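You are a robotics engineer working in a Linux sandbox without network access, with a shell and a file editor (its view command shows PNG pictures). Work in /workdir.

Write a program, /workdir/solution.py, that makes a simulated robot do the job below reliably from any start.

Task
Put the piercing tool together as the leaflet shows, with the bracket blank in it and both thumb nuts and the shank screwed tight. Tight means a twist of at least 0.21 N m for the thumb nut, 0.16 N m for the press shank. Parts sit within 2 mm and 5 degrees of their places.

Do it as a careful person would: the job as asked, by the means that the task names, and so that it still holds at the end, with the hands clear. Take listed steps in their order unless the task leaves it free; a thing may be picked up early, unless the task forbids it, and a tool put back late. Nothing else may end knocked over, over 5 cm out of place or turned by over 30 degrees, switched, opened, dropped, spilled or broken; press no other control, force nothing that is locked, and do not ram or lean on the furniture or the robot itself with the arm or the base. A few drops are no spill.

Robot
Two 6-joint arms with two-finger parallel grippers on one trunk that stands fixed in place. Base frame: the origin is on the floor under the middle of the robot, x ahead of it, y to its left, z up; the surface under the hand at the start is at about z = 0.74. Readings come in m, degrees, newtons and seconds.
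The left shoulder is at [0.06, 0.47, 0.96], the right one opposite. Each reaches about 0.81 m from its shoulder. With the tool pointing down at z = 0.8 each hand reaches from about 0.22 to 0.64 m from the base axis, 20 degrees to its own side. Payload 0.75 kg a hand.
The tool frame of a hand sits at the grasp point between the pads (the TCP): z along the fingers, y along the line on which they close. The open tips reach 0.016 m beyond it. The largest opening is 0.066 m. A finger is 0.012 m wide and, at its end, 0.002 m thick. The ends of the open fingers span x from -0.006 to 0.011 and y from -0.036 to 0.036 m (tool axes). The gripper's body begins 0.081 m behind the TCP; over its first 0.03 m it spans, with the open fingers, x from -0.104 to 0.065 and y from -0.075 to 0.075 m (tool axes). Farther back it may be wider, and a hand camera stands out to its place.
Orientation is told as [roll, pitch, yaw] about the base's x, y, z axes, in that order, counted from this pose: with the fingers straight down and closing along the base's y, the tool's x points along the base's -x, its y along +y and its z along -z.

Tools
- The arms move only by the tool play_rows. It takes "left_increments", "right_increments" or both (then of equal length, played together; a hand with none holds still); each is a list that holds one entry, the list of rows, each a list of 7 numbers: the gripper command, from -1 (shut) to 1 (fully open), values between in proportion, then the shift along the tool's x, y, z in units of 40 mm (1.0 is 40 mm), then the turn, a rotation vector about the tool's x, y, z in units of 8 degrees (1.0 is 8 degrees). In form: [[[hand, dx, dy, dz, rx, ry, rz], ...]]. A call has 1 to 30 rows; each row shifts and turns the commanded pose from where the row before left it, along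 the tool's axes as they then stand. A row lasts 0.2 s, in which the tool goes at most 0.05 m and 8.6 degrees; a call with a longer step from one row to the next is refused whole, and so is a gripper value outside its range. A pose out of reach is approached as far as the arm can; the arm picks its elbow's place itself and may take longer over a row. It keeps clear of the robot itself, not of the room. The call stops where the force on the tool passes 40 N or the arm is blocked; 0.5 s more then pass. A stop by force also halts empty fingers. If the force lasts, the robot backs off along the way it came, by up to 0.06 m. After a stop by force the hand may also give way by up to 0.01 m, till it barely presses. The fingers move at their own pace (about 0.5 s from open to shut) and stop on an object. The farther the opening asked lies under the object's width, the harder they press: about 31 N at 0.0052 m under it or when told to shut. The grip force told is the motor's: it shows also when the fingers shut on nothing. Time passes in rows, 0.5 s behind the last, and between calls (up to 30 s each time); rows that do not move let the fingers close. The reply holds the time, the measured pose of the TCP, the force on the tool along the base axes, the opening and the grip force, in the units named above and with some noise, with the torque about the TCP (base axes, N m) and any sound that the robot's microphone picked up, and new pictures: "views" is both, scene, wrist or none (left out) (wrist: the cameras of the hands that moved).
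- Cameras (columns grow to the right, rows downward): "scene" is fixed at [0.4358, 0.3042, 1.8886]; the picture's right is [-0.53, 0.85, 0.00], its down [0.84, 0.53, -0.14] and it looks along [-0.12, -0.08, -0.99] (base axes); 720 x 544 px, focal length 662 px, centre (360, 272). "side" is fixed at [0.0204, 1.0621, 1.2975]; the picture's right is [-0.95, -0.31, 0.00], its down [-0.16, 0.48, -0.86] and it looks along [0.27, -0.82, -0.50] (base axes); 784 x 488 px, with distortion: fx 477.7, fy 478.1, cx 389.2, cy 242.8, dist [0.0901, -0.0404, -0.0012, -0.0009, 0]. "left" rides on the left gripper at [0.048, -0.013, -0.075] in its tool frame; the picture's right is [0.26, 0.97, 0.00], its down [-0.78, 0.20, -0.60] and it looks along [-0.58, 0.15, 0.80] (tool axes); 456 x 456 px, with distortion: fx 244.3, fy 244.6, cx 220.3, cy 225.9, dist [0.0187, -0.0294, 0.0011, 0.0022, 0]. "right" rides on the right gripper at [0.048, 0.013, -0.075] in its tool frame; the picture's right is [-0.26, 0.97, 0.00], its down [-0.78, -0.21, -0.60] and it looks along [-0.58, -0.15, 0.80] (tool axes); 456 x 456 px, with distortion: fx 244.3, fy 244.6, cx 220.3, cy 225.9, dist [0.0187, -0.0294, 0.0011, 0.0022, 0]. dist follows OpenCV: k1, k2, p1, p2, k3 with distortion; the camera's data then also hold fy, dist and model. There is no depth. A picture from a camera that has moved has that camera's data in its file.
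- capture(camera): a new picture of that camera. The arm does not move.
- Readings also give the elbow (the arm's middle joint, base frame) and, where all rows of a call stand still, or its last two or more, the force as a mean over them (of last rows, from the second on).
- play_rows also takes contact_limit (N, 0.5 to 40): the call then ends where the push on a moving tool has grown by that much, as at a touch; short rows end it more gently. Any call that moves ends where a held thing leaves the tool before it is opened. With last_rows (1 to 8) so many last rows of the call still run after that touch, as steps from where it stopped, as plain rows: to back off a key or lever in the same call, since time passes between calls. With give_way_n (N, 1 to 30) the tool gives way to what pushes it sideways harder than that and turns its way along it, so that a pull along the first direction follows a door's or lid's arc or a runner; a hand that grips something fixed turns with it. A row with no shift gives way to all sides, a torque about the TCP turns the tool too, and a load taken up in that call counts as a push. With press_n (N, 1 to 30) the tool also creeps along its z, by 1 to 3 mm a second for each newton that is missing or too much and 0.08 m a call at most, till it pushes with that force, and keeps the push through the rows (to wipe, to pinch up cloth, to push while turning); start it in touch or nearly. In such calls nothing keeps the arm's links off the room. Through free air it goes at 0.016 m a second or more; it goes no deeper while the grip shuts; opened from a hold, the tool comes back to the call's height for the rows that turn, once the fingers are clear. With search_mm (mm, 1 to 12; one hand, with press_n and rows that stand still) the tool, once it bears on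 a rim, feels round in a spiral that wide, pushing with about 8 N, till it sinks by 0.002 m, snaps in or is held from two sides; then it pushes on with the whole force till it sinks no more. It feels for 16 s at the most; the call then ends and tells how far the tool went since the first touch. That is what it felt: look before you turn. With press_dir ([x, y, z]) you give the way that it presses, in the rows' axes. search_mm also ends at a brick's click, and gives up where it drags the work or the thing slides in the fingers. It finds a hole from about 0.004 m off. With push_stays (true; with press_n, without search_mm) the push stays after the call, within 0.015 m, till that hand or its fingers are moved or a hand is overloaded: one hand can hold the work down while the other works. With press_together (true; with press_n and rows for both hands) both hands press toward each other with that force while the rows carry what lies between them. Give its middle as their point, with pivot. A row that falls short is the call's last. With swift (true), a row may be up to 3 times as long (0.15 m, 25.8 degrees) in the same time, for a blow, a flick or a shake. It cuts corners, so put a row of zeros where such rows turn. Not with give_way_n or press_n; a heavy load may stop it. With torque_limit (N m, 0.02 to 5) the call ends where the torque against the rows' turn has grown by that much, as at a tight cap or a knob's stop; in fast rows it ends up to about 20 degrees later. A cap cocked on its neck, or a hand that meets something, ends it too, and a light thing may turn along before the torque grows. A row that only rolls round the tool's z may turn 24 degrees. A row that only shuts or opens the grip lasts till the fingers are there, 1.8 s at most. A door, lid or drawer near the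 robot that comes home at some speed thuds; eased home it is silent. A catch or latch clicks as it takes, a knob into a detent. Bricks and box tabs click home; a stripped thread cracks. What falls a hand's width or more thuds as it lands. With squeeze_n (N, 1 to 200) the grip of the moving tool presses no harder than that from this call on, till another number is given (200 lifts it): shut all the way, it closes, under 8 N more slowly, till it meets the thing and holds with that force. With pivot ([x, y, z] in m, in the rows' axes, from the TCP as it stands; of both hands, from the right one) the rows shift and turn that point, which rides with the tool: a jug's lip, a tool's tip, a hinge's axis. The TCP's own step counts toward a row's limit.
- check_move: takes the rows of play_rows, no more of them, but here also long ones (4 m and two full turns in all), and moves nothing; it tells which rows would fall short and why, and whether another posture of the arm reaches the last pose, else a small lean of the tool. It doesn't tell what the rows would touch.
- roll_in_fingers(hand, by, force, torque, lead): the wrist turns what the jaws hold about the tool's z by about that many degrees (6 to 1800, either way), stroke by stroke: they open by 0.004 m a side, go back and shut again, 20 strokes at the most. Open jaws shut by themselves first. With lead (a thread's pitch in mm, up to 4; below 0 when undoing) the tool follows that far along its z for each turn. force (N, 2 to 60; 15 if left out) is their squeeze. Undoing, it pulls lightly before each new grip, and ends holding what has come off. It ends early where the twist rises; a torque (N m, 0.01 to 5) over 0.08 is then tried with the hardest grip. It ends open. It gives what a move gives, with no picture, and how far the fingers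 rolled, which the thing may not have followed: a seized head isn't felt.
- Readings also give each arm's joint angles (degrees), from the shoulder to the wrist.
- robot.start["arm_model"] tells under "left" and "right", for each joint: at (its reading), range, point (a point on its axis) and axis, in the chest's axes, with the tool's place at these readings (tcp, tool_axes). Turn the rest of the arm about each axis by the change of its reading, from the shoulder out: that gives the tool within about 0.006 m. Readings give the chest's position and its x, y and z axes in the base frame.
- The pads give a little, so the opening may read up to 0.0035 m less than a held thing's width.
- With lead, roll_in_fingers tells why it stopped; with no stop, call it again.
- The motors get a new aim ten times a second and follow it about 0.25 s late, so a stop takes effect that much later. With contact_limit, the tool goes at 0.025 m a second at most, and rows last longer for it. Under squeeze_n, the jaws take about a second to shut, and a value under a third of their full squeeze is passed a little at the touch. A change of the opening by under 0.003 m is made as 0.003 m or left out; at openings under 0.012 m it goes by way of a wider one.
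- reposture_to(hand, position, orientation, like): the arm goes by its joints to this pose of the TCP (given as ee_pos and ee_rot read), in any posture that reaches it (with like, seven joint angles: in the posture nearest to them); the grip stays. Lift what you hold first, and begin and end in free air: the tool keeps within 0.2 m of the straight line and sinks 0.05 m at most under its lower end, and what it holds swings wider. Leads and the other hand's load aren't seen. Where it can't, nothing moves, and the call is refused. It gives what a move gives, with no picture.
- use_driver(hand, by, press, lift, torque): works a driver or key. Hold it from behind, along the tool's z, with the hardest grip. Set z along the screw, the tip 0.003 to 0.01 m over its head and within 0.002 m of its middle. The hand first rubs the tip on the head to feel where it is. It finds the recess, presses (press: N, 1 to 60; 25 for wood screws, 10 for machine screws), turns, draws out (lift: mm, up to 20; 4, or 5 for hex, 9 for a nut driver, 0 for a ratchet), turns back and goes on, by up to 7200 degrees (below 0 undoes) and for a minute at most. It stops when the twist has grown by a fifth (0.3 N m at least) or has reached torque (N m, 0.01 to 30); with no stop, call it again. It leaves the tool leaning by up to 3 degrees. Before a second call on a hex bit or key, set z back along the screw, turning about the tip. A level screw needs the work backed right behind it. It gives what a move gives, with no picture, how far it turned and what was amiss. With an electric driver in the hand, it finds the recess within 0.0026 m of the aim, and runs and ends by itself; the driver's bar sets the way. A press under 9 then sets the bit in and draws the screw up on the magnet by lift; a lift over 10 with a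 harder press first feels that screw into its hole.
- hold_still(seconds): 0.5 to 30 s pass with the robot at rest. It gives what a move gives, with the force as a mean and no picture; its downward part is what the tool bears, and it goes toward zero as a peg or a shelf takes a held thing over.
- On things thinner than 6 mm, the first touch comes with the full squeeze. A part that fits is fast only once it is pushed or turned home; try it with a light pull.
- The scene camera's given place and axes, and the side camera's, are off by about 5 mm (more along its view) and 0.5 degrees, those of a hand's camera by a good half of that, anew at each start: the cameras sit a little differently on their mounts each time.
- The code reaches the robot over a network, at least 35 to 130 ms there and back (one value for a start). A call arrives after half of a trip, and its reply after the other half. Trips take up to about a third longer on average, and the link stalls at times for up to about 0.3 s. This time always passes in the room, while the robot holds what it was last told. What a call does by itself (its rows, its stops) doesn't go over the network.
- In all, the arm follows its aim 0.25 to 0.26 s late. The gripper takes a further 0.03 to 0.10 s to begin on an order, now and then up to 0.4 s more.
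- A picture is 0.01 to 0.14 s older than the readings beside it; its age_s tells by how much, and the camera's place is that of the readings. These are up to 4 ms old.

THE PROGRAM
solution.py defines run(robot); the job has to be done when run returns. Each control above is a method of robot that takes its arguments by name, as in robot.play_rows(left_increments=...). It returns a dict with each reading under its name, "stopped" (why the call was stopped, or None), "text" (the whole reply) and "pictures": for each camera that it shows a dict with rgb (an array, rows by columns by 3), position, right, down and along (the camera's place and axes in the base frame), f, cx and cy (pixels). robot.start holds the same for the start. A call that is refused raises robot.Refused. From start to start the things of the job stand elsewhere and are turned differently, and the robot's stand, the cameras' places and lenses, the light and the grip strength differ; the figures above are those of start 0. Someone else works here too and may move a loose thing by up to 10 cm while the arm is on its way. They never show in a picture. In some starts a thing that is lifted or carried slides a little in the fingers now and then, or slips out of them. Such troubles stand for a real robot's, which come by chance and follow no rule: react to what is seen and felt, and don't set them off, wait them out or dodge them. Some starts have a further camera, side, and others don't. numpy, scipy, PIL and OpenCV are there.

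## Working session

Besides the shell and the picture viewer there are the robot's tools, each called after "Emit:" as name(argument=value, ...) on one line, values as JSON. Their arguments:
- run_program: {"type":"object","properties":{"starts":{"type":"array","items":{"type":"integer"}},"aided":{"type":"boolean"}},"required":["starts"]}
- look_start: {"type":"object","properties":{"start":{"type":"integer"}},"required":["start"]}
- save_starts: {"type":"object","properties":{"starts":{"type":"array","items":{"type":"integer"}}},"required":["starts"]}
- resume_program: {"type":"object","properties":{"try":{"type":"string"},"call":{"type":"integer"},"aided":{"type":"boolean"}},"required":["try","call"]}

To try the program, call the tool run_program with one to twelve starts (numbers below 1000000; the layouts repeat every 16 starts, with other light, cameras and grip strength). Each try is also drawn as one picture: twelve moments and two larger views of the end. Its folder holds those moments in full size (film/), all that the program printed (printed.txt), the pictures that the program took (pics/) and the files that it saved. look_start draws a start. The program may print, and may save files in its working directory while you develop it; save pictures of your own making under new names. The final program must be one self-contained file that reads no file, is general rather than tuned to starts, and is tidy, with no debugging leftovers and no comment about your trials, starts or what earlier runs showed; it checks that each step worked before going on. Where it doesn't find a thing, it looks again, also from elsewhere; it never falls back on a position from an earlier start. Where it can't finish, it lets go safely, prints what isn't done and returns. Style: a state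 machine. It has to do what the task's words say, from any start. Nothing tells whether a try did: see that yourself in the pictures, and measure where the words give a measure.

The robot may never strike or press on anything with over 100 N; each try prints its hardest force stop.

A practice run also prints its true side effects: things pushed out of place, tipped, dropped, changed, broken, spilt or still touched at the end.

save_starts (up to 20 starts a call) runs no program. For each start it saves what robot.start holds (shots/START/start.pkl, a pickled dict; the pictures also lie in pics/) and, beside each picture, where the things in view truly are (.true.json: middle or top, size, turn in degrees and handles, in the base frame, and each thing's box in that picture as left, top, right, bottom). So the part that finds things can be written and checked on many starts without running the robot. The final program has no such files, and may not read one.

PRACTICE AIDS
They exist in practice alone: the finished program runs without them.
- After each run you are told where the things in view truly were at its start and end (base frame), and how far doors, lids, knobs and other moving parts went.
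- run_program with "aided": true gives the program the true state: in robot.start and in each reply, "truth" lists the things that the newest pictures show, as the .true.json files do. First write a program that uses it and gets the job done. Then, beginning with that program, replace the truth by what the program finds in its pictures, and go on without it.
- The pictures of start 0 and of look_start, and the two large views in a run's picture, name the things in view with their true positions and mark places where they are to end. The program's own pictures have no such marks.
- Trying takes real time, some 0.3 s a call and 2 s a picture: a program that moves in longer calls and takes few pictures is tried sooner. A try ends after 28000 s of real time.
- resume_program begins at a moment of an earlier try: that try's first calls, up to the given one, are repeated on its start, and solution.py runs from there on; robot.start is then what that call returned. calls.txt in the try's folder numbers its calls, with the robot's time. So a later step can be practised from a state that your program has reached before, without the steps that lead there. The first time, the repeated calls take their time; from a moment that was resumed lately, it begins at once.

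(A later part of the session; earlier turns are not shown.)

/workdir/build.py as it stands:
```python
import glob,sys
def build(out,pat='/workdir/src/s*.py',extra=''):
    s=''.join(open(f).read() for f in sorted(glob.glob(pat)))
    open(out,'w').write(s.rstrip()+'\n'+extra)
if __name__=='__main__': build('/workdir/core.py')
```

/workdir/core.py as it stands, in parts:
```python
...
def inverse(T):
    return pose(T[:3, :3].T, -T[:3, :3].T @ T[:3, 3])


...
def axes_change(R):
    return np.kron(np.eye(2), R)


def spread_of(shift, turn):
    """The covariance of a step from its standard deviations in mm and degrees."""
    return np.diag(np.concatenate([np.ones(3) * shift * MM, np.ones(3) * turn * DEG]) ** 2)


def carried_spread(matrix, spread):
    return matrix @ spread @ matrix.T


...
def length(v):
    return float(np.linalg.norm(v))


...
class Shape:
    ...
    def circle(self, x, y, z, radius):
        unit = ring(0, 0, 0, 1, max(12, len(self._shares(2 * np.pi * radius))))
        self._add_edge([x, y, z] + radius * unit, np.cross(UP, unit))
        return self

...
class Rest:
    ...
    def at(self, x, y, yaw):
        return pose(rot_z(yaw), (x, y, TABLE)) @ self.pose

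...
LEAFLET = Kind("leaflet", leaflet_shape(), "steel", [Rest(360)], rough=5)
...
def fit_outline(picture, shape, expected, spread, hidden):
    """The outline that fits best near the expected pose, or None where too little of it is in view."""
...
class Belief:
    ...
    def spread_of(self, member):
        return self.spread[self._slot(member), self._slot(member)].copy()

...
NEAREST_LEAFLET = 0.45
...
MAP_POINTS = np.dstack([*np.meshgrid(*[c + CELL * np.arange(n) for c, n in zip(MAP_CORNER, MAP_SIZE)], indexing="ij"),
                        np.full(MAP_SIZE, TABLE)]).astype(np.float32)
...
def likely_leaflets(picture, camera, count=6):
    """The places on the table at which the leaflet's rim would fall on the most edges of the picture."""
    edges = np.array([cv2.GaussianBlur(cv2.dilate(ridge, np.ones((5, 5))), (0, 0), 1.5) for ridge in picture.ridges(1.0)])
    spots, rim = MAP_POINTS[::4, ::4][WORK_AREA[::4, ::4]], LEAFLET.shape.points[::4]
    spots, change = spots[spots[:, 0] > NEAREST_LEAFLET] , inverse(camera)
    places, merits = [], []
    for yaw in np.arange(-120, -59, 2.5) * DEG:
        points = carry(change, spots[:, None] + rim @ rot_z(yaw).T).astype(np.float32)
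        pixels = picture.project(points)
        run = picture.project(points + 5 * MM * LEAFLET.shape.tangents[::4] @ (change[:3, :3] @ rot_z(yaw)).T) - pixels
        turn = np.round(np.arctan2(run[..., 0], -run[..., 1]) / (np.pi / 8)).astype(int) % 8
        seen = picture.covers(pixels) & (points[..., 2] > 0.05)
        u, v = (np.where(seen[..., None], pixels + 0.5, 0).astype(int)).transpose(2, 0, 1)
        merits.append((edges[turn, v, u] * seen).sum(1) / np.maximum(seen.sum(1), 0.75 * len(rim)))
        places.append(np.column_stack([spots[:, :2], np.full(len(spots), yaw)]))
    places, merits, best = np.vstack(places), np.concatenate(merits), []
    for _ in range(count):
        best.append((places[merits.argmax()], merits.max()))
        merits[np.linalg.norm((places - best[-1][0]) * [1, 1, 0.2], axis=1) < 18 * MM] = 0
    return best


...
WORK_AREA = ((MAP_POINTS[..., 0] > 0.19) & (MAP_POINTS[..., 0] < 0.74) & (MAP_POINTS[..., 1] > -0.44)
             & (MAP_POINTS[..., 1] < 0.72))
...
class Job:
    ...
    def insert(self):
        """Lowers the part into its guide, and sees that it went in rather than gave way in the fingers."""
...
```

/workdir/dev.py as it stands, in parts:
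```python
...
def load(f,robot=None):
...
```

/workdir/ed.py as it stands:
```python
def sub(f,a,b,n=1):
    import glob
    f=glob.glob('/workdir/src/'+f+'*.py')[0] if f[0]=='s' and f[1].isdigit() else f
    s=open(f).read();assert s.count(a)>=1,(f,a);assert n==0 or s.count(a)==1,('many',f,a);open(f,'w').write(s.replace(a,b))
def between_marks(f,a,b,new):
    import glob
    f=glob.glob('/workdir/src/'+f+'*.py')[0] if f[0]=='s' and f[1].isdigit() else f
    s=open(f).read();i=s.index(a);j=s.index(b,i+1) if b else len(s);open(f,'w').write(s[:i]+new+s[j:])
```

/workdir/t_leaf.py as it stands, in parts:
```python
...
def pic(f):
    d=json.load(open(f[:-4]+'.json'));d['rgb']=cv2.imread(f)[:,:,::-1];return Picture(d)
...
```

View /workdir/v/a.png

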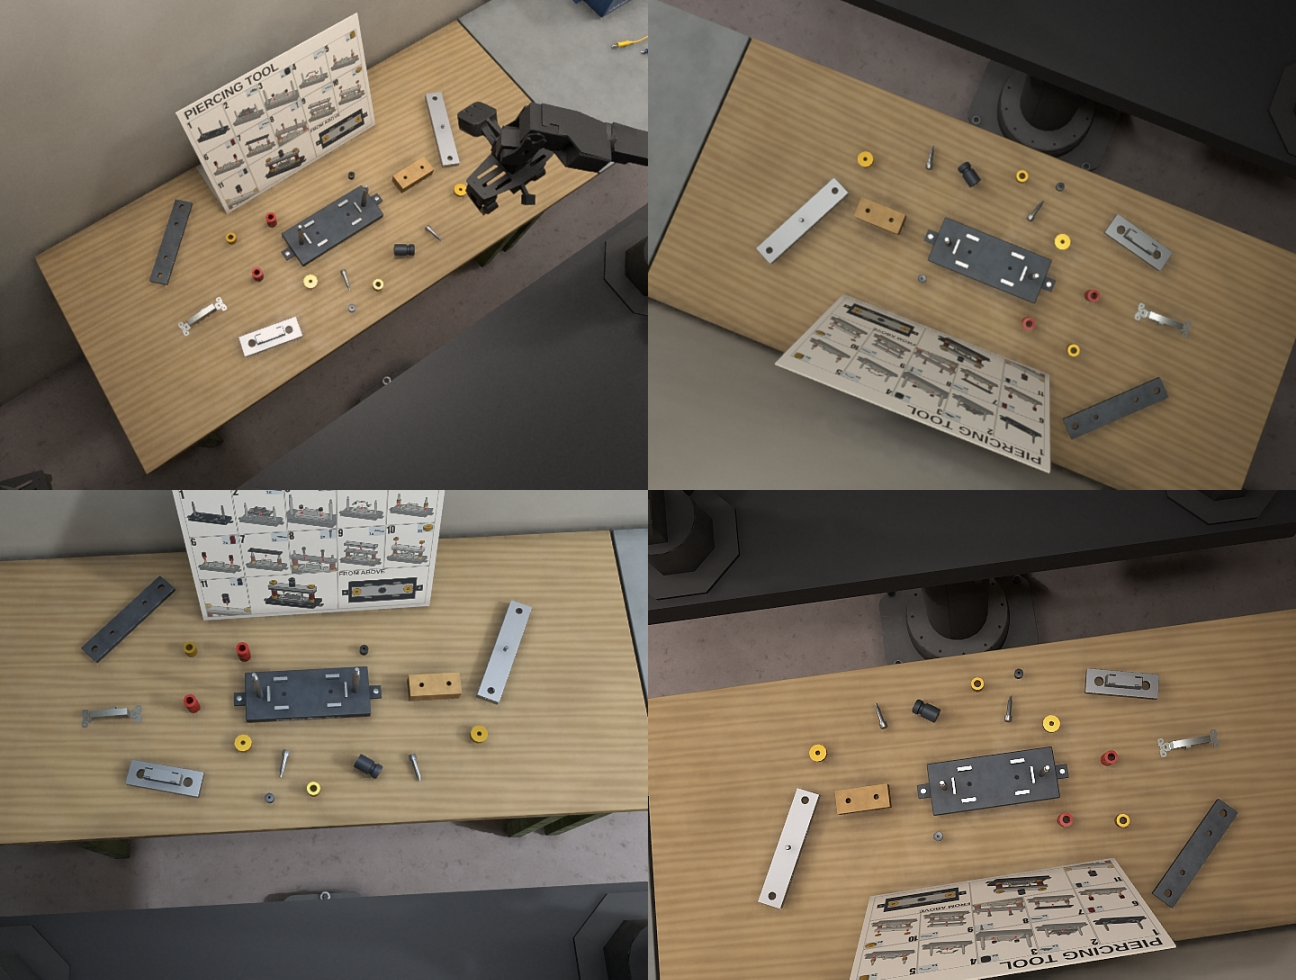

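```bash
cd /workdir && cat > /tmp/e2.py <<'E'
import sys; sys.path.insert(0,'/workdir')
from ed import sub
sub('s50','''    spots, rim = MAP_POINTS[::4, ::4][WORK_AREA[::4, ::4]], LEAFLET.shape.points[::4]
    spots, change = spots[spots[:, 0] > NEAREST_LEAFLET] , inverse(camera)
''','''    spots, rim, change = MAP_POINTS[::4, ::4].reshape(-1, 3), LEAFLET.shape.points[::4], inverse(camera)
    spots = spots[(spots[:, 0] > NEAREST_LEAFLET) & (np.abs(spots[:, 1] - 0.15) < 0.55)]
''')
E
python /tmp/e2.py; python t_leaf.py 18 34 50 98 114 130 146 162 178 170 148 17; sed -n 1,12p src/s42*.py; sed -n 330,709p src/s80*.py
```

```text
 17 L1  z1.9 sh 0.79 m 0.76 vis 0.61 err 24 -2 0 | far 0.67 1.2s
 18 L2  z1.8 sh 0.94 m 0.76 vis 1.00 at 0.794 -0.011 -90 | far 0.74 1.2s
 34 L2  z2.0 sh 0.98 m 0.79 vis 1.00 at 0.779 -0.031 -90 | far 0.00 1.2s
 50 L2  z1.9 sh 0.99 m 0.69 vis 1.00 at 0.768 -0.024 -90 | far 0.51 1.3s
 98 L2  z1.8 sh 0.99 m 0.94 vis 1.00 at 0.765 -0.014 -89 | far 0.68 1.3s
114 L2  z1.9 sh 0.96 m 0.73 vis 1.00 at 0.780 -0.003 -89 | far 0.64 1.4s
130 L2  z1.9 sh 0.98 m 0.85 vis 0.88 at 0.770 -0.003 -89 | far 0.42 1.3s
146 L2  z1.7 sh 0.79 m 0.90 vis 1.00 at 0.747 -0.022 -90 | far 0.00 1.4s
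162 L2  z1.8 sh 0.99 m 0.81 vis 0.62 at 0.770 -0.026 -89 | far 0.54 1.3s
178 L2  z1.9 sh 0.98 m 0.82 vis 0.83 at 0.773 -0.014 -89 | far 0.00 1.2s
148 L4  z1.6 sh 0.84 m 0.77 vis 1.00 err -17 5 -0 | far 0.83 1.3s
170 L10 z1.2 sh 0.98 m 0.91 vis 0.97 err 6 -17 0 | far 0.93 1.2s
# ------------------------------------------------------------------ the robot's own body (mm)

TRUNK = Shape(50).box(-330, 168, -640, 640, 775, 835)
HAND_BODY = Shape(50).box(-104, 65, -75, 75, -111, -81).box(-130, 45, -45, 45, -215, -111)


def arm_shape(side, q):
    """Rough solids round the links of an arm, in the base frame."""
    T, points, _ = chain(side, q)
    shape, cube = Shape(), 45 * (np.indices((2, 2, 2)).reshape(3, -1).T * 2 - 1)
    for a, b in ((points[0] - 0.1 * UP, points[0]), points[1:3], points[2:4]):
        shape.solid(np.vstack([a / MM + cube, b / MM + cube]))
        return self.choose

    def lift(self):
        hand = self.leg.hand
        for limit in (LIFTING_LIMIT, LIFTING_LIMIT - 0.6, LIFTING_LIMIT - 1.2):
            if shoulder_load(hand.joints, hand.payload) > limit:
                drag_nearer(self.bench, hand, limit - 0.2)
            start = hand.pose
            glide(hand, raised(start, 16 * MM), 5 * MM)
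            if hand.pose[2, 3] - start[2, 3] > 7 * MM:
                break
            hand.bias = np.zeros(6)
            glide(hand, start)
        else:
            raise Trouble("the " + hand.held.kind.name + " does not come off the table")
        if not self.watch_held(self.bench.look(hand)):
            raise Trouble("the " + hand.held.kind.name + " is not seen in the fingers")
        return self.set_down if self.leg.stop else self.bring

    def let_go(self, rise):
        hand = self.leg.hand
        hand.set_opening(self.leg.grip.to_let_go)
        hand.hold(None)
        hand.rest()
        glide(hand, raised(hand.pose, rise), 8 * MM)

    def set_down(self):
        bench, leg = self.bench, self.leg
        hand, thing = leg.hand, leg.thing
        planner = Planner(bench, thing, self.steps[0])
        if np.isinf(planner.stop_pose(leg, leg.stop)[0]):
            leg.stop = planner.way_out(leg)
        goal = planner.stop_pose(leg, leg.stop)[1]

        def over_table(height):
            T = goal @ leg.hold
            return raised(T, TABLE + height - carry(T @ thing.local, thing.kind.shape.corners)[:, 2].min())

        travel(bench, hand, over_table(15 * MM))
        view = bench.look(hand)
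        view.observe(bench.first(BASE))
        self.watch_held(view)
        glide(hand, over_table(6 * MM))
        lower(hand, raised(goal @ leg.hold, -6 * MM), 4 * MM, thing.kind.weight + 3)
        thing.lay(bench.room, leg.stop[0], leg.stop[0].place_of(hand.pose @ inverse(leg.hold)), *((4, 5) if leg.pivoted else (1.5, 2)))
        self.let_go(35 * MM)
        return self.give_up if self.giving_up else self.choose

    # ---- fitting it

    @property
    def seat(self):
        return self.bench.seat_of(self.steps[0])

    def tool_over_seat(self, height):
        return raised(self.seat @ self.spin, height) @ inverse(self.leg.thing.local)

    @property
    def drop(self):
        """How high over its seat the held part is let go."""
        step = self.steps[0]
        return step.drop + min(held_off(self.seat, step, self.tool_over_seat(step.drop)), 2.5 * MM)

    def watch_tool(self, view):
        """Sees where the base and the larger parts on it are from here; the plates have some play."""
        base = self.bench.first(BASE)
        view.observe(base)
        for thing in self.bench.things:
            if thing.parent is base and thing is not self.placed and thing.kind in (DIE_PLATE, PUNCH_PLATE, TOP_PLATE, NUT):
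                thing.loosen(PLATE_PLAY * (thing.kind is not NUT))
                view.observe(thing)

    def bring(self):
        bench, hand, thing, step = self.bench, self.leg.hand, self.leg.thing, self.steps[0]
        costs = Planner(bench, thing, step).seat_costs(hand.side, self.leg.grip, inverse(thing.local)[None], -1 * MM)[0]
        if np.isinf(costs.min()):
            raise Trouble("the " + thing.kind.name + " cannot be brought to its seat as it is held")
        self.spin, self.misses = spins(thing.kind, True)[costs.argmin()], []
        travel(bench, hand, shifted(self.tool_over_seat(step.entry + HOVER), step.outside * self.seat[:3, 0]))
        return self.line_up

    def line_up(self):
        hand, step = self.leg.hand, self.steps[0]
        if len(self.misses) >= MOST_MISSES:
            raise Trouble("the " + step.name + " does not go in")
        self.shift, sights = likeliest_hole(self.misses), 0
        for _ in range(3):
            view = self.bench.look(hand)
            self.watch_tool(view)
            sights += self.watch_held(view)
            if self.leg.pivoted:
                raise Trouble("the " + step.kind.name + " has turned in the fingers")
            goal = shifted(self.tool_over_seat(step.entry + 3 * MM), self.shift)
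            near = length(miss(hand, goal)[:2]) < 2.5 * MM and length(miss(hand, goal)) < 5 * MM
            settle(hand, goal, 0.5 * MM, 2 * MM)
            if near and sights:
                break
        if not sights:
            raise Trouble("the " + step.kind.name + " is not seen in the fingers")
        return self.insert

    def insert(self):
        """Lowers the part into its guide, and sees that it went in rather than gave way in the fingers."""
        hand, thing, step = self.leg.hand, self.leg.thing, self.steps[0]
        depth, before = min(5 * MM, step.entry - self.drop), thing.local
        left = lower(hand, shifted(self.tool_over_seat(step.entry - depth), self.shift), 3 * MM, thing.kind.weight + 4, LEEWAY)
        self.watch_held(self.bench.look(hand))
        corners = thing.kind.shape.corners
        given = (carry(hand.pose @ thing.local, corners) - carry(hand.pose @ before, corners))[:, 2].max()
        if step.torque and np.isfinite(left):
            return self.start_thread
        return self.back_off if left + max(given - 1.5 * MM, 0) >= 2 * MM or self.leg.pivoted else self.push_home

    def push_home(self):
        hand, weight, drop = self.leg.hand, self.leg.thing.kind.weight, self.drop
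        if lower(hand, self.tool_over_seat(drop + 2 * MM), 10 * MM, weight + 8, LEEWAY) >= 2 * MM:
            return self.back_off
        left = lower(hand, self.tool_over_seat(drop or -5 * MM), 3.5 * MM, weight + 3, LEEWAY)
        return self.release if left < (2 if drop else 7) * MM else self.back_off

    def back_off(self):
        hand, step = self.leg.hand, self.steps[0]
        landed = -miss(hand, self.tool_over_seat(step.entry))
        if abs(landed[2]) < 3 * MM:
            self.bench.note_touch(self.leg.thing, self.bench.fitted(step.host), landed[2] + 0.5 * MM)
        self.misses.append(landed)
        glide(hand, raised(hand.pose, max(0, -landed[2]) + 5 * MM), 6 * MM)
        return self.line_up

    def leave_on_seat(self, height, off=np.zeros(6)):
        base, self.placed = self.bench.first(BASE), self.leg.thing
        spread = spread_of(np.array([0.6, 0.6, 0.15 + height / MM]), np.array([0.1, 0.1, 0.4]))
        self.placed.put(base, inverse(base.pose) @ raised(nudged(self.seat, off), height), spread)
        self.leg.hand.hold(None)

    def release(self):
        self.fell = False
        self.leave_on_seat(0)
        self.let_go(self.steps[0].entry + HOVER)
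        return self.check

    # ---- screwing it down

    def tool_on_screw(self, angle):
        """The tool's pose on the part, turned clockwise about the screw's axis."""
        return raised(self.seat @ self.spin @ pose(rot_z(-angle)), 3.5 * MM) @ self.leg.grasp

    def swing_to(self, angle):
        """Turns the hand about the screw: by the wrist alone if the tool is upright, else with the whole arm."""
        hand, start, self.angle = self.leg.hand, self.angle, angle
        if tilt_of(self.leg.grasp) < 1 * DEG:
            return hand.roll(angle - start)
        angles = np.linspace(start, angle, int(abs(angle - start) / (8 * DEG)) + 2)
        path, bias = np.array([hand.reading_at(self.tool_on_screw(angle)) for angle in angles]), hand.bias
        stopped = hand.follow(path[1:] + (hand.joints - path[0]) * (hand.grip < -0.9))
        hand.bias = bias
        return stopped

    def start_thread(self):
        """Turns the part onto its thread and tries it with a light pull, before the fingers let go of it."""
        hand, thing = self.leg.hand, self.leg.thing
        lower(hand, self.tool_over_seat(0), 3 * MM, thing.kind.weight + 3)
        landed = -miss(hand, self.tool_over_seat(self.steps[0].entry))
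        self.angle, self.peaks = 0, []
        self.swing_to(min(120 * DEG, room_to_turn(self.bench, hand, self.tool_on_screw, thing)[1]))
        if comes_up(hand, 3):
            self.misses.append(landed)
            glide(hand, raised(hand.pose, max(0, -landed[2]) + 3 * MM), 6 * MM)
            return self.line_up
        self.leave_on_seat(4 * MM)
        return self.turn

    @property
    def ample_twist(self):
        """The reading of a single stroke that is past the step's torque for sure."""
        return self.steps[0].torque + SINGLE_MARGIN + 0.1 * np.sin(tilt_of(self.leg.grasp))

    @property
    def tight(self):
        """Whether the peaks of the stiff strokes show the step's torque: two amply, or the last eight by their median."""
        about_wrist = self.steps[0].torque * np.cos(tilt_of(self.leg.grasp))
        return (sum(peak >= self.ample_twist for peak in self.peaks) >= 2
                or len(self.peaks) >= 8 and np.median(self.peaks[-8:]) >= about_wrist + MEDIAN_MARGIN)

    def turn(self):
        """One stroke, in bits that get short as the twist rises; it ends before slipping fingers can creep off the part."""
        hand, grip = self.leg.hand, self.leg.grip
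        start, end, peak = self.angle, room_to_turn(self.bench, hand, self.tool_on_screw, self.placed)[1], 0.0
        gripped_at = miss(hand, self.tool_on_screw(start))
        while self.angle < end - 1 * DEG and peak < self.ample_twist and hand.grips(grip.width + 1 * MM):
            if self.swing_to(min(end, self.angle + (8 if peak > STIFF or self.peaks else 20) * DEG)):
                break
            if hand.twist > STIFF:
                peak = max(peak, hand.twist - 0.07)
                hand.rest(3)
                peak = max(peak, hand.twist)
            if peak > STIFF:
                creeping = length(miss(hand, self.tool_on_screw(self.angle)) - gripped_at) > MOST_CREEP
                end = self.angle if creeping else min(end, self.angle + 40 * DEG)
            elif self.angle - start > 45 * DEG:
                self.peaks = []
        self.strokes += 1
        if peak > STIFF:
            self.peaks.append(peak)
        done = self.tight or len(self.peaks) >= MOST_STIFF_STROKES or self.strokes % MOST_STROKES == 0
        slipped_off = hand.opening < grip.width - 6 * MM
        if not slipped_off:
            hand.set_opening(grip.to_take)
        if done or slipped_off:
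            self.leave_screw()
            return self.check if done else self.return_to_screw
        return self.regrip

    def leave_screw(self):
        glide(self.leg.hand, raised(self.leg.hand.pose, 30 * MM), 8 * MM)

    def regrip(self):
        hand, grip = self.leg.hand, self.leg.grip
        start, end = room_to_turn(self.bench, hand, self.tool_on_screw, self.placed)
        hand.relax()
        if self.swing_to(max(start, end - 90 * DEG) if self.peaks else start):
            raise Trouble("the hand does not turn back")
        self.watch_tool(self.bench.look(hand))
        goal = self.tool_on_screw(self.angle)
        if length(miss(hand, goal)) < 9 * MM:
            settle(hand, goal, (1.2 if self.peaks else 1.8) * MM, 2.2 * MM, 8)
            hand.set_opening(0)
            if hand.grips(grip.width):
                hand.relax()
                return self.turn
            hand.set_opening(grip.to_take)
        raise Trouble("the fingers miss the " + self.placed.kind.name)

    def reach_round_placed(self, height, opening):
        """Brings the open fingers down round the part, which sits that high over its seat; returns the way left."""
        hand, step = self.leg.hand, self.steps[0]

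        def tool(rise):
            return raised(self.seat @ self.spin, height + rise) @ self.leg.grasp

        hand.set_opening(opening)
        travel(self.bench, hand, shifted(tool(30 * MM), step.outside * self.seat[:3, 0]))
        self.watch_tool(self.bench.look(hand))
        settle(hand, tool(30 * MM if step.torque else 14 * MM), 1.5 * MM, 3 * MM)
        return lower(hand, tool(0), 10 * MM if step.torque else 5 * MM, 5)

    def return_to_screw(self):
        self.angle = 0
        if self.reach_round_placed(3.5 * MM, self.leg.grip.to_take) > 4 * MM:
            raise Trouble("the fingers land on the " + self.placed.kind.name)
        return self.regrip

    # ---- checking, recovering and ending

    def check(self):
        """Measures how the part sits; looks again from other sides before it calls that wrong."""
        hand, thing, step = self.leg.hand, self.placed, self.steps[0]
        poses, off, bores, is_bush = [], None, 0, thing.kind is BUSH
        for spread in (spread_of(np.array([1.2, 1.2, 2]), 2), spread_of(np.array([2, 2, 5]), 5), spread_of(np.array([4, 4, 9]), 8)):
            point = carry(self.seat, 17 * MM * UP) if is_bush else thing.middle
            view = self.look_at(hand, point, 0.12 + 0.6 * thing.kind.shape.radius, poses, 45 * DEG)
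            if view:
                poses.append(hand.pose)
                self.watch_tool(view)
                bores += is_bush and view.shows_bore(self.seat)
                if bores > self.fell:  # from one side, a bush that fell in askew may show its bore in the right place
                    return self.next_step(np.zeros(6))
                if view.observe(thing, spread):
                    off = between(self.seat, thing.pose)
                    if not is_bush and length(off[:2]) < 2 * MM and -2.8 * MM < off[2] < 2.2 * MM and tilt_of(thing.pose) < 4 * DEG:
                        if step.torque and not self.tight:
                            break
                        return self.next_step(off * [1, 1, 0, 0, 0, not thing.kind.round])
        self.tries += 1
        if self.tries > MOST_TRIES:
            return self.give_up
        if off is not None and step.torque and length(off[:2]) < 2.5 * MM:
            self.peaks = sorted(self.peaks)[-1:]
            return self.return_to_screw
        if off is not None and length(off[:2]) > 15 * MM:
            return self.lose_placed
        return self.take_back

    def next_step(self, off):
        self.leave_on_seat(0, off)
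        self.steps.pop(0)
        self.begin_step()
        return self.choose

    def take_back(self):
        """Takes a part that sits wrong, or is not seen, off its seat; if the fingers find nothing there, it has fallen."""
        hand, thing, grip, step = self.leg.hand, self.placed, self.leg.grip, self.steps[0]
        height = np.clip(between(self.seat, thing.pose)[2], step.drop, step.entry)
        self.reach_round_placed(height, min(grip.to_take + 4 * MM, WIDEST))
        hand.set_opening(max(grip.width - 8 * MM, 0))
        if hand.opening < grip.width - 4.5 * MM:
            self.let_go(step.entry + HOVER)
            return self.lose_placed
        thing.put(hand, inverse(self.leg.grasp), carried_spread(lever(inverse(self.leg.grasp)[:3, 3] - grip.pad), SLIP))
        hand.hold(thing)
        self.placed = None
        if not comes_up(hand, 4):
            return self.release
        glide(hand, raised(hand.pose, step.entry - height + HOVER), 5 * MM)
        self.watch_held(self.bench.look(hand))
        self.leg.stop = Planner(self.bench, thing, step, self.failures).way_out(self.leg)
        return self.set_down

    def lose_placed(self):
        self.bench.forget(self.placed)
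        self.placed = None
        return self.choose

    def recover(self):
        """Gets the hands into free air, and a part that is still held back onto the table."""
        bench = self.bench
        for hand in bench.hands:
            hand.rest()
            thing = hand.held
            if thing and hand.opening < self.leg.grip.width - 5 * MM:
                if self.leg.stop is None and length((thing.pose - self.seat)[:2, 3]) < 8 * MM:
                    self.fell = True
                    self.leave_on_seat(0)
                else:
                    bench.forget(thing)
                    hand.hold(None)
            if not hand.held and hand.grip < 0 and self.leg:
                hand.set_opening(self.leg.grip.to_let_go)
            hand.bias = np.zeros(6)
            if any(Route(bench, hand).rise() for _ in range(2)):
                hand.guess_aim()
                hand.reset_aim()
            elif hand.held:
                return self.leave_here
            if hand.held:
                self.leg.stop = Planner(bench, thing, self.steps[0], self.failures).way_out(self.leg)
                return self.set_down
        if self.giving_up or self.tries > MOST_TRIES:
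            return self.give_up
        return self.check if self.placed else self.choose if self.ready else self.find_base

    def leave_here(self):
        """Lowers a part that the arm cannot raise till it rests, and lets go of it."""
        hand, thing = self.leg.hand, self.leg.thing
        height = carry(thing.pose, thing.kind.shape.corners)[:, 2].min() - TABLE
        hand.bias = np.zeros(6)
        lower(hand, raised(hand.pose, -height - 5 * MM), 6 * MM, thing.kind.weight + 3)
        if length((thing.pose - self.seat)[:2, 3]) < 15 * MM:
            return self.release
        thing.lay(self.bench.room, thing.rest, thing.place, 6, 8)
        self.let_go(35 * MM)
        return self.give_up if self.giving_up else self.choose

    def give_up(self):
        self.giving_up = True
        return self.recover if any(hand.held for hand in self.bench.hands) else self.finish

    def finish(self):
        for hand in self.bench.hands:
            park(self.bench, hand)
        return self.report

    def report(self):
        if self.steps:
            print("Not done:", ", ".join(step.name for step in self.steps))
        else:
            print("The piercing tool is together, with the nuts and the shank tight.")


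def footprint(thing, margin):
    mask = np.zeros(MAP_SIZE, np.uint8)
    fill_hull(mask, (carry(thing.pose, thing.kind.shape.corners)[:, :2] - MAP_CORNER) / CELL)
    return cv2.dilate(mask, disc(margin)) > 0


def run(robot):
    job = Job(robot)
    state = job.find_base
    while state:
        state = job.advance(state)
```

```bash
cd /workdir && for r in runs/0[3-7]*_start*; do [ -f $r/log.txt ] && grep -q "STATE calibrate" $r/log.txt && echo "$(basename $r) $(grep 'see.* leaflet' $r/log.txt | awk '{printf "%s:%s:%s ", substr($5,1,1),$6,$7}')"; done | tail -45; python - <<'E'
import pickle,glob,numpy as np
for s in range(16):
    d=pickle.load(open(f'shots/{s}/start.pkl','rb'));print(s,d['left_ee_pos'],d['right_ee_pos'])
E
```

```text
032_start50 T:0.98:n570 T:1.00:n167 T:0.99:n164 T:0.88:n595 T:0.99:n187 T:0.99:n161 
037_start49 T:1.00:n321 T:0.99:n157 T:0.99:n532 T:0.96:n207 T:0.99:n153 
037_start52 T:0.96:n541 T:0.93:n526 T:0.86:n393 T:0.85:n407 T:0.99:n152 
037_start55 T:0.99:n541 T:0.99:n432 T:0.96:n534 T:0.99:n497 T:0.97:n154 T:1.00:n33 
037_start58 
037_start59 T:0.96:n631 T:0.99:n288 T:0.97:n507 T:0.92:n455 T:1.00:n452 
037_start60 T:0.99:n161 T:0.99:n358 T:0.99:n592 T:0.85:n174 T:0.99:n153 
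037_start61 T:0.99:n153 T:0.94:n734 T:0.99:n226 T:0.97:n494 T:0.99:n311 
037_start63 T:0.99:n377 T:0.98:n285 T:0.99:n580 T:0.94:n629 T:0.99:n521 T:0.99:n132 
038_start64 T:0.99:n273 T:0.99:n138 T:0.99:n562 T:0.65:n469 T:1.00:n152 
038_start65 T:0.99:n164 T:1.00:n143 T:0.99:n515 T:0.99:n196 T:0.99:n165 
038_start67 T:0.99:n197 T:0.99:n159 T:0.94:n541 T:1.00:n197 T:0.99:n277 T:0.96:n175 
038_start69 T:0.96:n624 T:0.99:n443 T:0.98:n516 T:1.00:n508 T:0.99:n244 
038_start71 T:0.91:n532 T:1.00:n417 T:0.93:n516 T:0.99:n498 T:0.98:n231 T:1.00:n63 
038_start73 T:0.98:n503 T:1.00:n144 T:0.99:n163 T:1.00:n202 T:0.99:n197 T:0.98:n170 
044_start83 T:0.99:n235 T:0.99:n149 T:0.99:n521 T:0.99:n205 T:0.98:n236 T:0.96:n186 
044_start84 T:0.95:n535 T:0.85:n352 T:0.95:n469 T:0.96:n416 T:1.00:n23 T:0.99:n158 
044_start85 T:0.98:n603 T:0.97:n454 T:0.97:n518 T:0.88:n429 T:1.00:n466 
044_start88 T:0.99:n224 T:0.99:n140 T:0.99:n523 T:0.99:n207 T:0.99:n265 T:0.97:n181 
044_start89 T:1.00:n263 T:0.99:n158 T:0.86:n521 T:0.99:n272 T:0.98:n156 
044_start91 T:0.96:n639 T:0.90:n403 T:0.94:n518 T:0.98:n495 T:0.98:n247 T:1.00:n56 
051_start100 T:0.96:n467 T:0.95:n483 T:0.91:n367 T:0.96:n416 T:0.99:n150 
051_start101 T:0.96:n656 T:0.85:n442 T:0.94:n504 T:1.00:n496 T:0.99:n223 
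051_start102 T:0.99:n288 T:1.00:n140 T:0.87:n539 T:0.98:n194 T:0.99:n224 T:0.97:n160 
051_start103 T:0.81:n525 T:0.83:n420 T:0.92:n525 T:0.99:n486 T:0.83:n470 
051_start106 T:0.93:n719 T:0.99:n143 T:0.97:n160 T:0.99:n323 
051_start108 T:0.99:n175 T:0.98:n358 T:0.87:n545 T:0.93:n170 T:0.99:n49 T:0.96:n168 
051_start96 T:1.00:n234 T:0.97:n651 T:0.99:n139 T:0.75:n313 T:1.00:n160 
051_start97 T:0.99:n163 T:1.00:n122 T:0.95:n501 T:0.97:n208 T:1.00:n151 
051_start98 T:0.97:n576 T:1.00:n146 T:0.99:n151 T:0.86:n584 T:1.00:n179 T:1.00:n162 
051_start99 T:0.99:n188 T:0.99:n141 T:0.99:n543 T:0.99:n238 T:0.99:n164 
054_start114 T:0.99:n609 T:0.99:n145 T:0.90:n577 T:0.99:n186 T:1.00:n140 
054_start119 T:0.99:n541 T:0.99:n432 T:0.93:n522 T:1.00:n499 T:0.98:n167 T:1.00:n41 
054_start120 T:0.99:n218 T:1.00:n146 T:0.99:n532 T:0.99:n340 T:1.00:n21 T:0.99:n128 
054_start121 T:1.00:n222 T:0.99:n134 T:0.85:n524 T:0.99:n187 T:0.85:n464 
054_start122 T:0.94:n735 T:0.99:n165 T:0.98:n168 T:1.00:n504 
054_start123 T:0.92:n549 T:0.85:n444 T:0.94:n497 T:0.95:n226 T:0.98:n160 
054_start124 T:0.99:n333 T:0.99:n607 T:1.00:n154 T:0.90:n179 T:1.00:n57 T:0.99:n142 
054_start125 T:0.96:n668 T:0.98:n142 T:0.94:n320 T:1.00:n456 
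054_start126 T:0.98:n152 T:0.99:n460 T:0.98:n145 T:0.99:n473 
054_start127 T:0.98:n355 T:0.97:n337 T:0.83:n576 T:0.82:n481 T:0.99:n347 T:0.99:n132 
057_start128 T:0.99:n264 T:0.99:n149 T:0.99:n556 T:0.58:n429 T:0.99:n146 
065_start144 T:0.88:n180 T:0.99:n160 T:0.99:n548 T:0.71:n397 T:1.00:n147 
069_start159 T:0.99:n374 T:0.87:n295 T:0.84:n550 T:0.87:n505 T:0.97:n145 T:0.99:n123 
074_start170 
0 [0.3425, 0.4378, 1.0506] [0.2868, 0.0029, 0.998]
1 [0.3833, 0.3753, 1.0614] [0.3501, -0.0262, 0.9972]
2 [0.3109, 0.17, 1.0574] [0.3351, -0.1085, 0.9993]
3 [0.3988, 0.4022, 1.0817] [0.3482, -0.0509, 1.0243]
4 [0.3178, 0.3117, 1.0411] [0.2866, 0.0139, 0.9975]
5 [0.3688, 0.3125, 1.0808] [0.2868, -0.0267, 1.0714]
6 [0.3254, 0.2638, 1.1084] [0.2836, -0.0525, 1.0731]
7 [0.4311, 0.3895, 1.0443] [0.3497, -0.0348, 0.9975]
8 [0.3135, 0.2767, 1.1149] [0.3979, -0.5987, 0.9916]
9 [0.3457, 0.2357, 1.0312] [0.2718, -0.0987, 1.054]
10 [0.3724, 0.396, 1.0723] [0.2865, -0.0241, 1.038]
11 [0.2819, 0.215, 1.1208] [0.2873, 0.001, 1.026]
12 [0.2904, 0.2035, 1.1304] [0.3443, -0.072, 0.9982]
13 [0.3336, 0.117, 1.0427] [0.2748, -0.0896, 1.0655]
14 [0.378, 0.1779, 0.9994] [0.2719, -0.0976, 1.0691]
15 [0.4205, 0.3029, 1.0521] [0.2823, -0.0568, 1.0524]
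```

```bash
cd /workdir && cat > /tmp/d.py <<'E'
import sys; sys.path.insert(0,'/workdir')
from t_leaf import *
F=json.load(open('first_scenes.json'));I=[]
for s in sys.argv[1:]:
    P=pic(F[s]);C=P.told_pose;out=[]
    for pl,m in likely_leaflets(P,C):
        T=LEAFLET.rests[0].at(*pl);A=axes_change(C[:3,:3].T)
        o=fit_outline(P,LEAFLET.shape,inverse(C)@T,carried_spread(A,spread_of(np.array([10,10,7]),np.array([.8,.8,2.]))),lambda p:np.zeros(len(p),bool))
        if o: out.append(o)
    print(s,[f'{o.share:.2f}/{length(o.deviation):.1f}' for o in out])
    o=max(out,key=lambda o:o.merit);a=P.rgb[:,:,::-1].astype(np.uint8).copy()
    a=cv2.resize(a,None,fx=2,fy=2,interpolation=cv2.INTER_CUBIC)
    for p,fd in zip(o.pixels,o.found): cv2.circle(a,tuple(np.round(2*p+.5).astype(int).tolist()),2,(0,255,0) if fd>.4 else (0,0,255),-1)
    c=(o.pixels.min(0)+o.pixels.max(0)).astype(int);x0,y0=np.clip(c-[330,300],0,[1440-660,1088-600]);I.append(a[y0:y0+600,x0:x0+660])
cv2.imwrite('v/a.png',np.vstack([np.hstack(I[:2]),np.hstack(I[2:4])]))
E
python /tmp/d.py 16 99 88 146; grep -c . runs/037_start58/log.txt; grep -E "survey|PRINT|STATE" runs/037_start58/log.txt | head -12 | cut -c1-220
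```

```text
16 ['0.71/2.1', '0.64/1.5', '0.73/2.8', '0.48/0.8', '0.71/2.2', '0.53/3.4']
99 ['0.73/1.9', '0.73/3.8', '0.46/2.1', '0.65/3.5', '0.73/2.2', '0.65/4.8']
88 ['0.76/2.6', '0.73/4.3', '0.76/3.2', '0.76/2.8', '0.75/3.7', '0.76/3.2']
146 ['0.79/1.8', '0.79/3.3', '0.81/2.8', '0.71/3.3', '0.79/2.6', '0.76/5.1']
1907
[0 0s] STATE find_base die plate cpu 1
[6 14s]    survey6 4.3s + leaflet(404,-59,-94) top plate(554,-306,75) shank/(314,275,-9) nut(232,-69) spacer(227,73) die bush(271,207) punch/(634,-142,12) punch/(299,-44,56) punch/(364,188,-147) punch/(369,270,-175) - 
[9 25s]    survey9 2.4s + base(389,63,-90) shank/(314,275,-9) punch/(520,-67,-92) nut/(231,-71,-180) spacer(227,73) die bush(269,207) punch/(518,-12,-89) punch/(369,270,-175) - 
[12 34s]    survey12 2.1s + top plate(554,-315,76) block(383,-162,90) shank/(439,-340,-47) nut(261,-310) blank(468,-79,69) punch/(627,-148,9) punch/(516,64,-89) punch/(291,-155,-104) - 
[14 40s]    survey14 2.2s + top plate(572,-28,105) punch/(449,-178,-30) punch/(636,-180,-5) shank/(542,-143,170) shank/(520,131,101) punch/(512,194,-82) - blank(468,-79,69)
[17 55s]    survey17 3.9s + die plate(584,205,68) die plate(225,326,76) shank/(449,281,-178) die spring(318,537) spacer(229,556) die spring(295,341) die bush(422,334) shank/(531,236,-62) punch/(417,274,105) die bush/(649
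[19 63s]    survey19 1.2s + blank(464,436,-172) - 
[22 76s]    survey22 0.6s +  - 
[25 89s]    survey25 0.5s + die bush(652,213) - 
[27 95s]    survey27 0.7s +  - 
[27 95s] STATE calibrate die plate cpu 23
[45 159s] STATE take_stock die plate cpu 26
```

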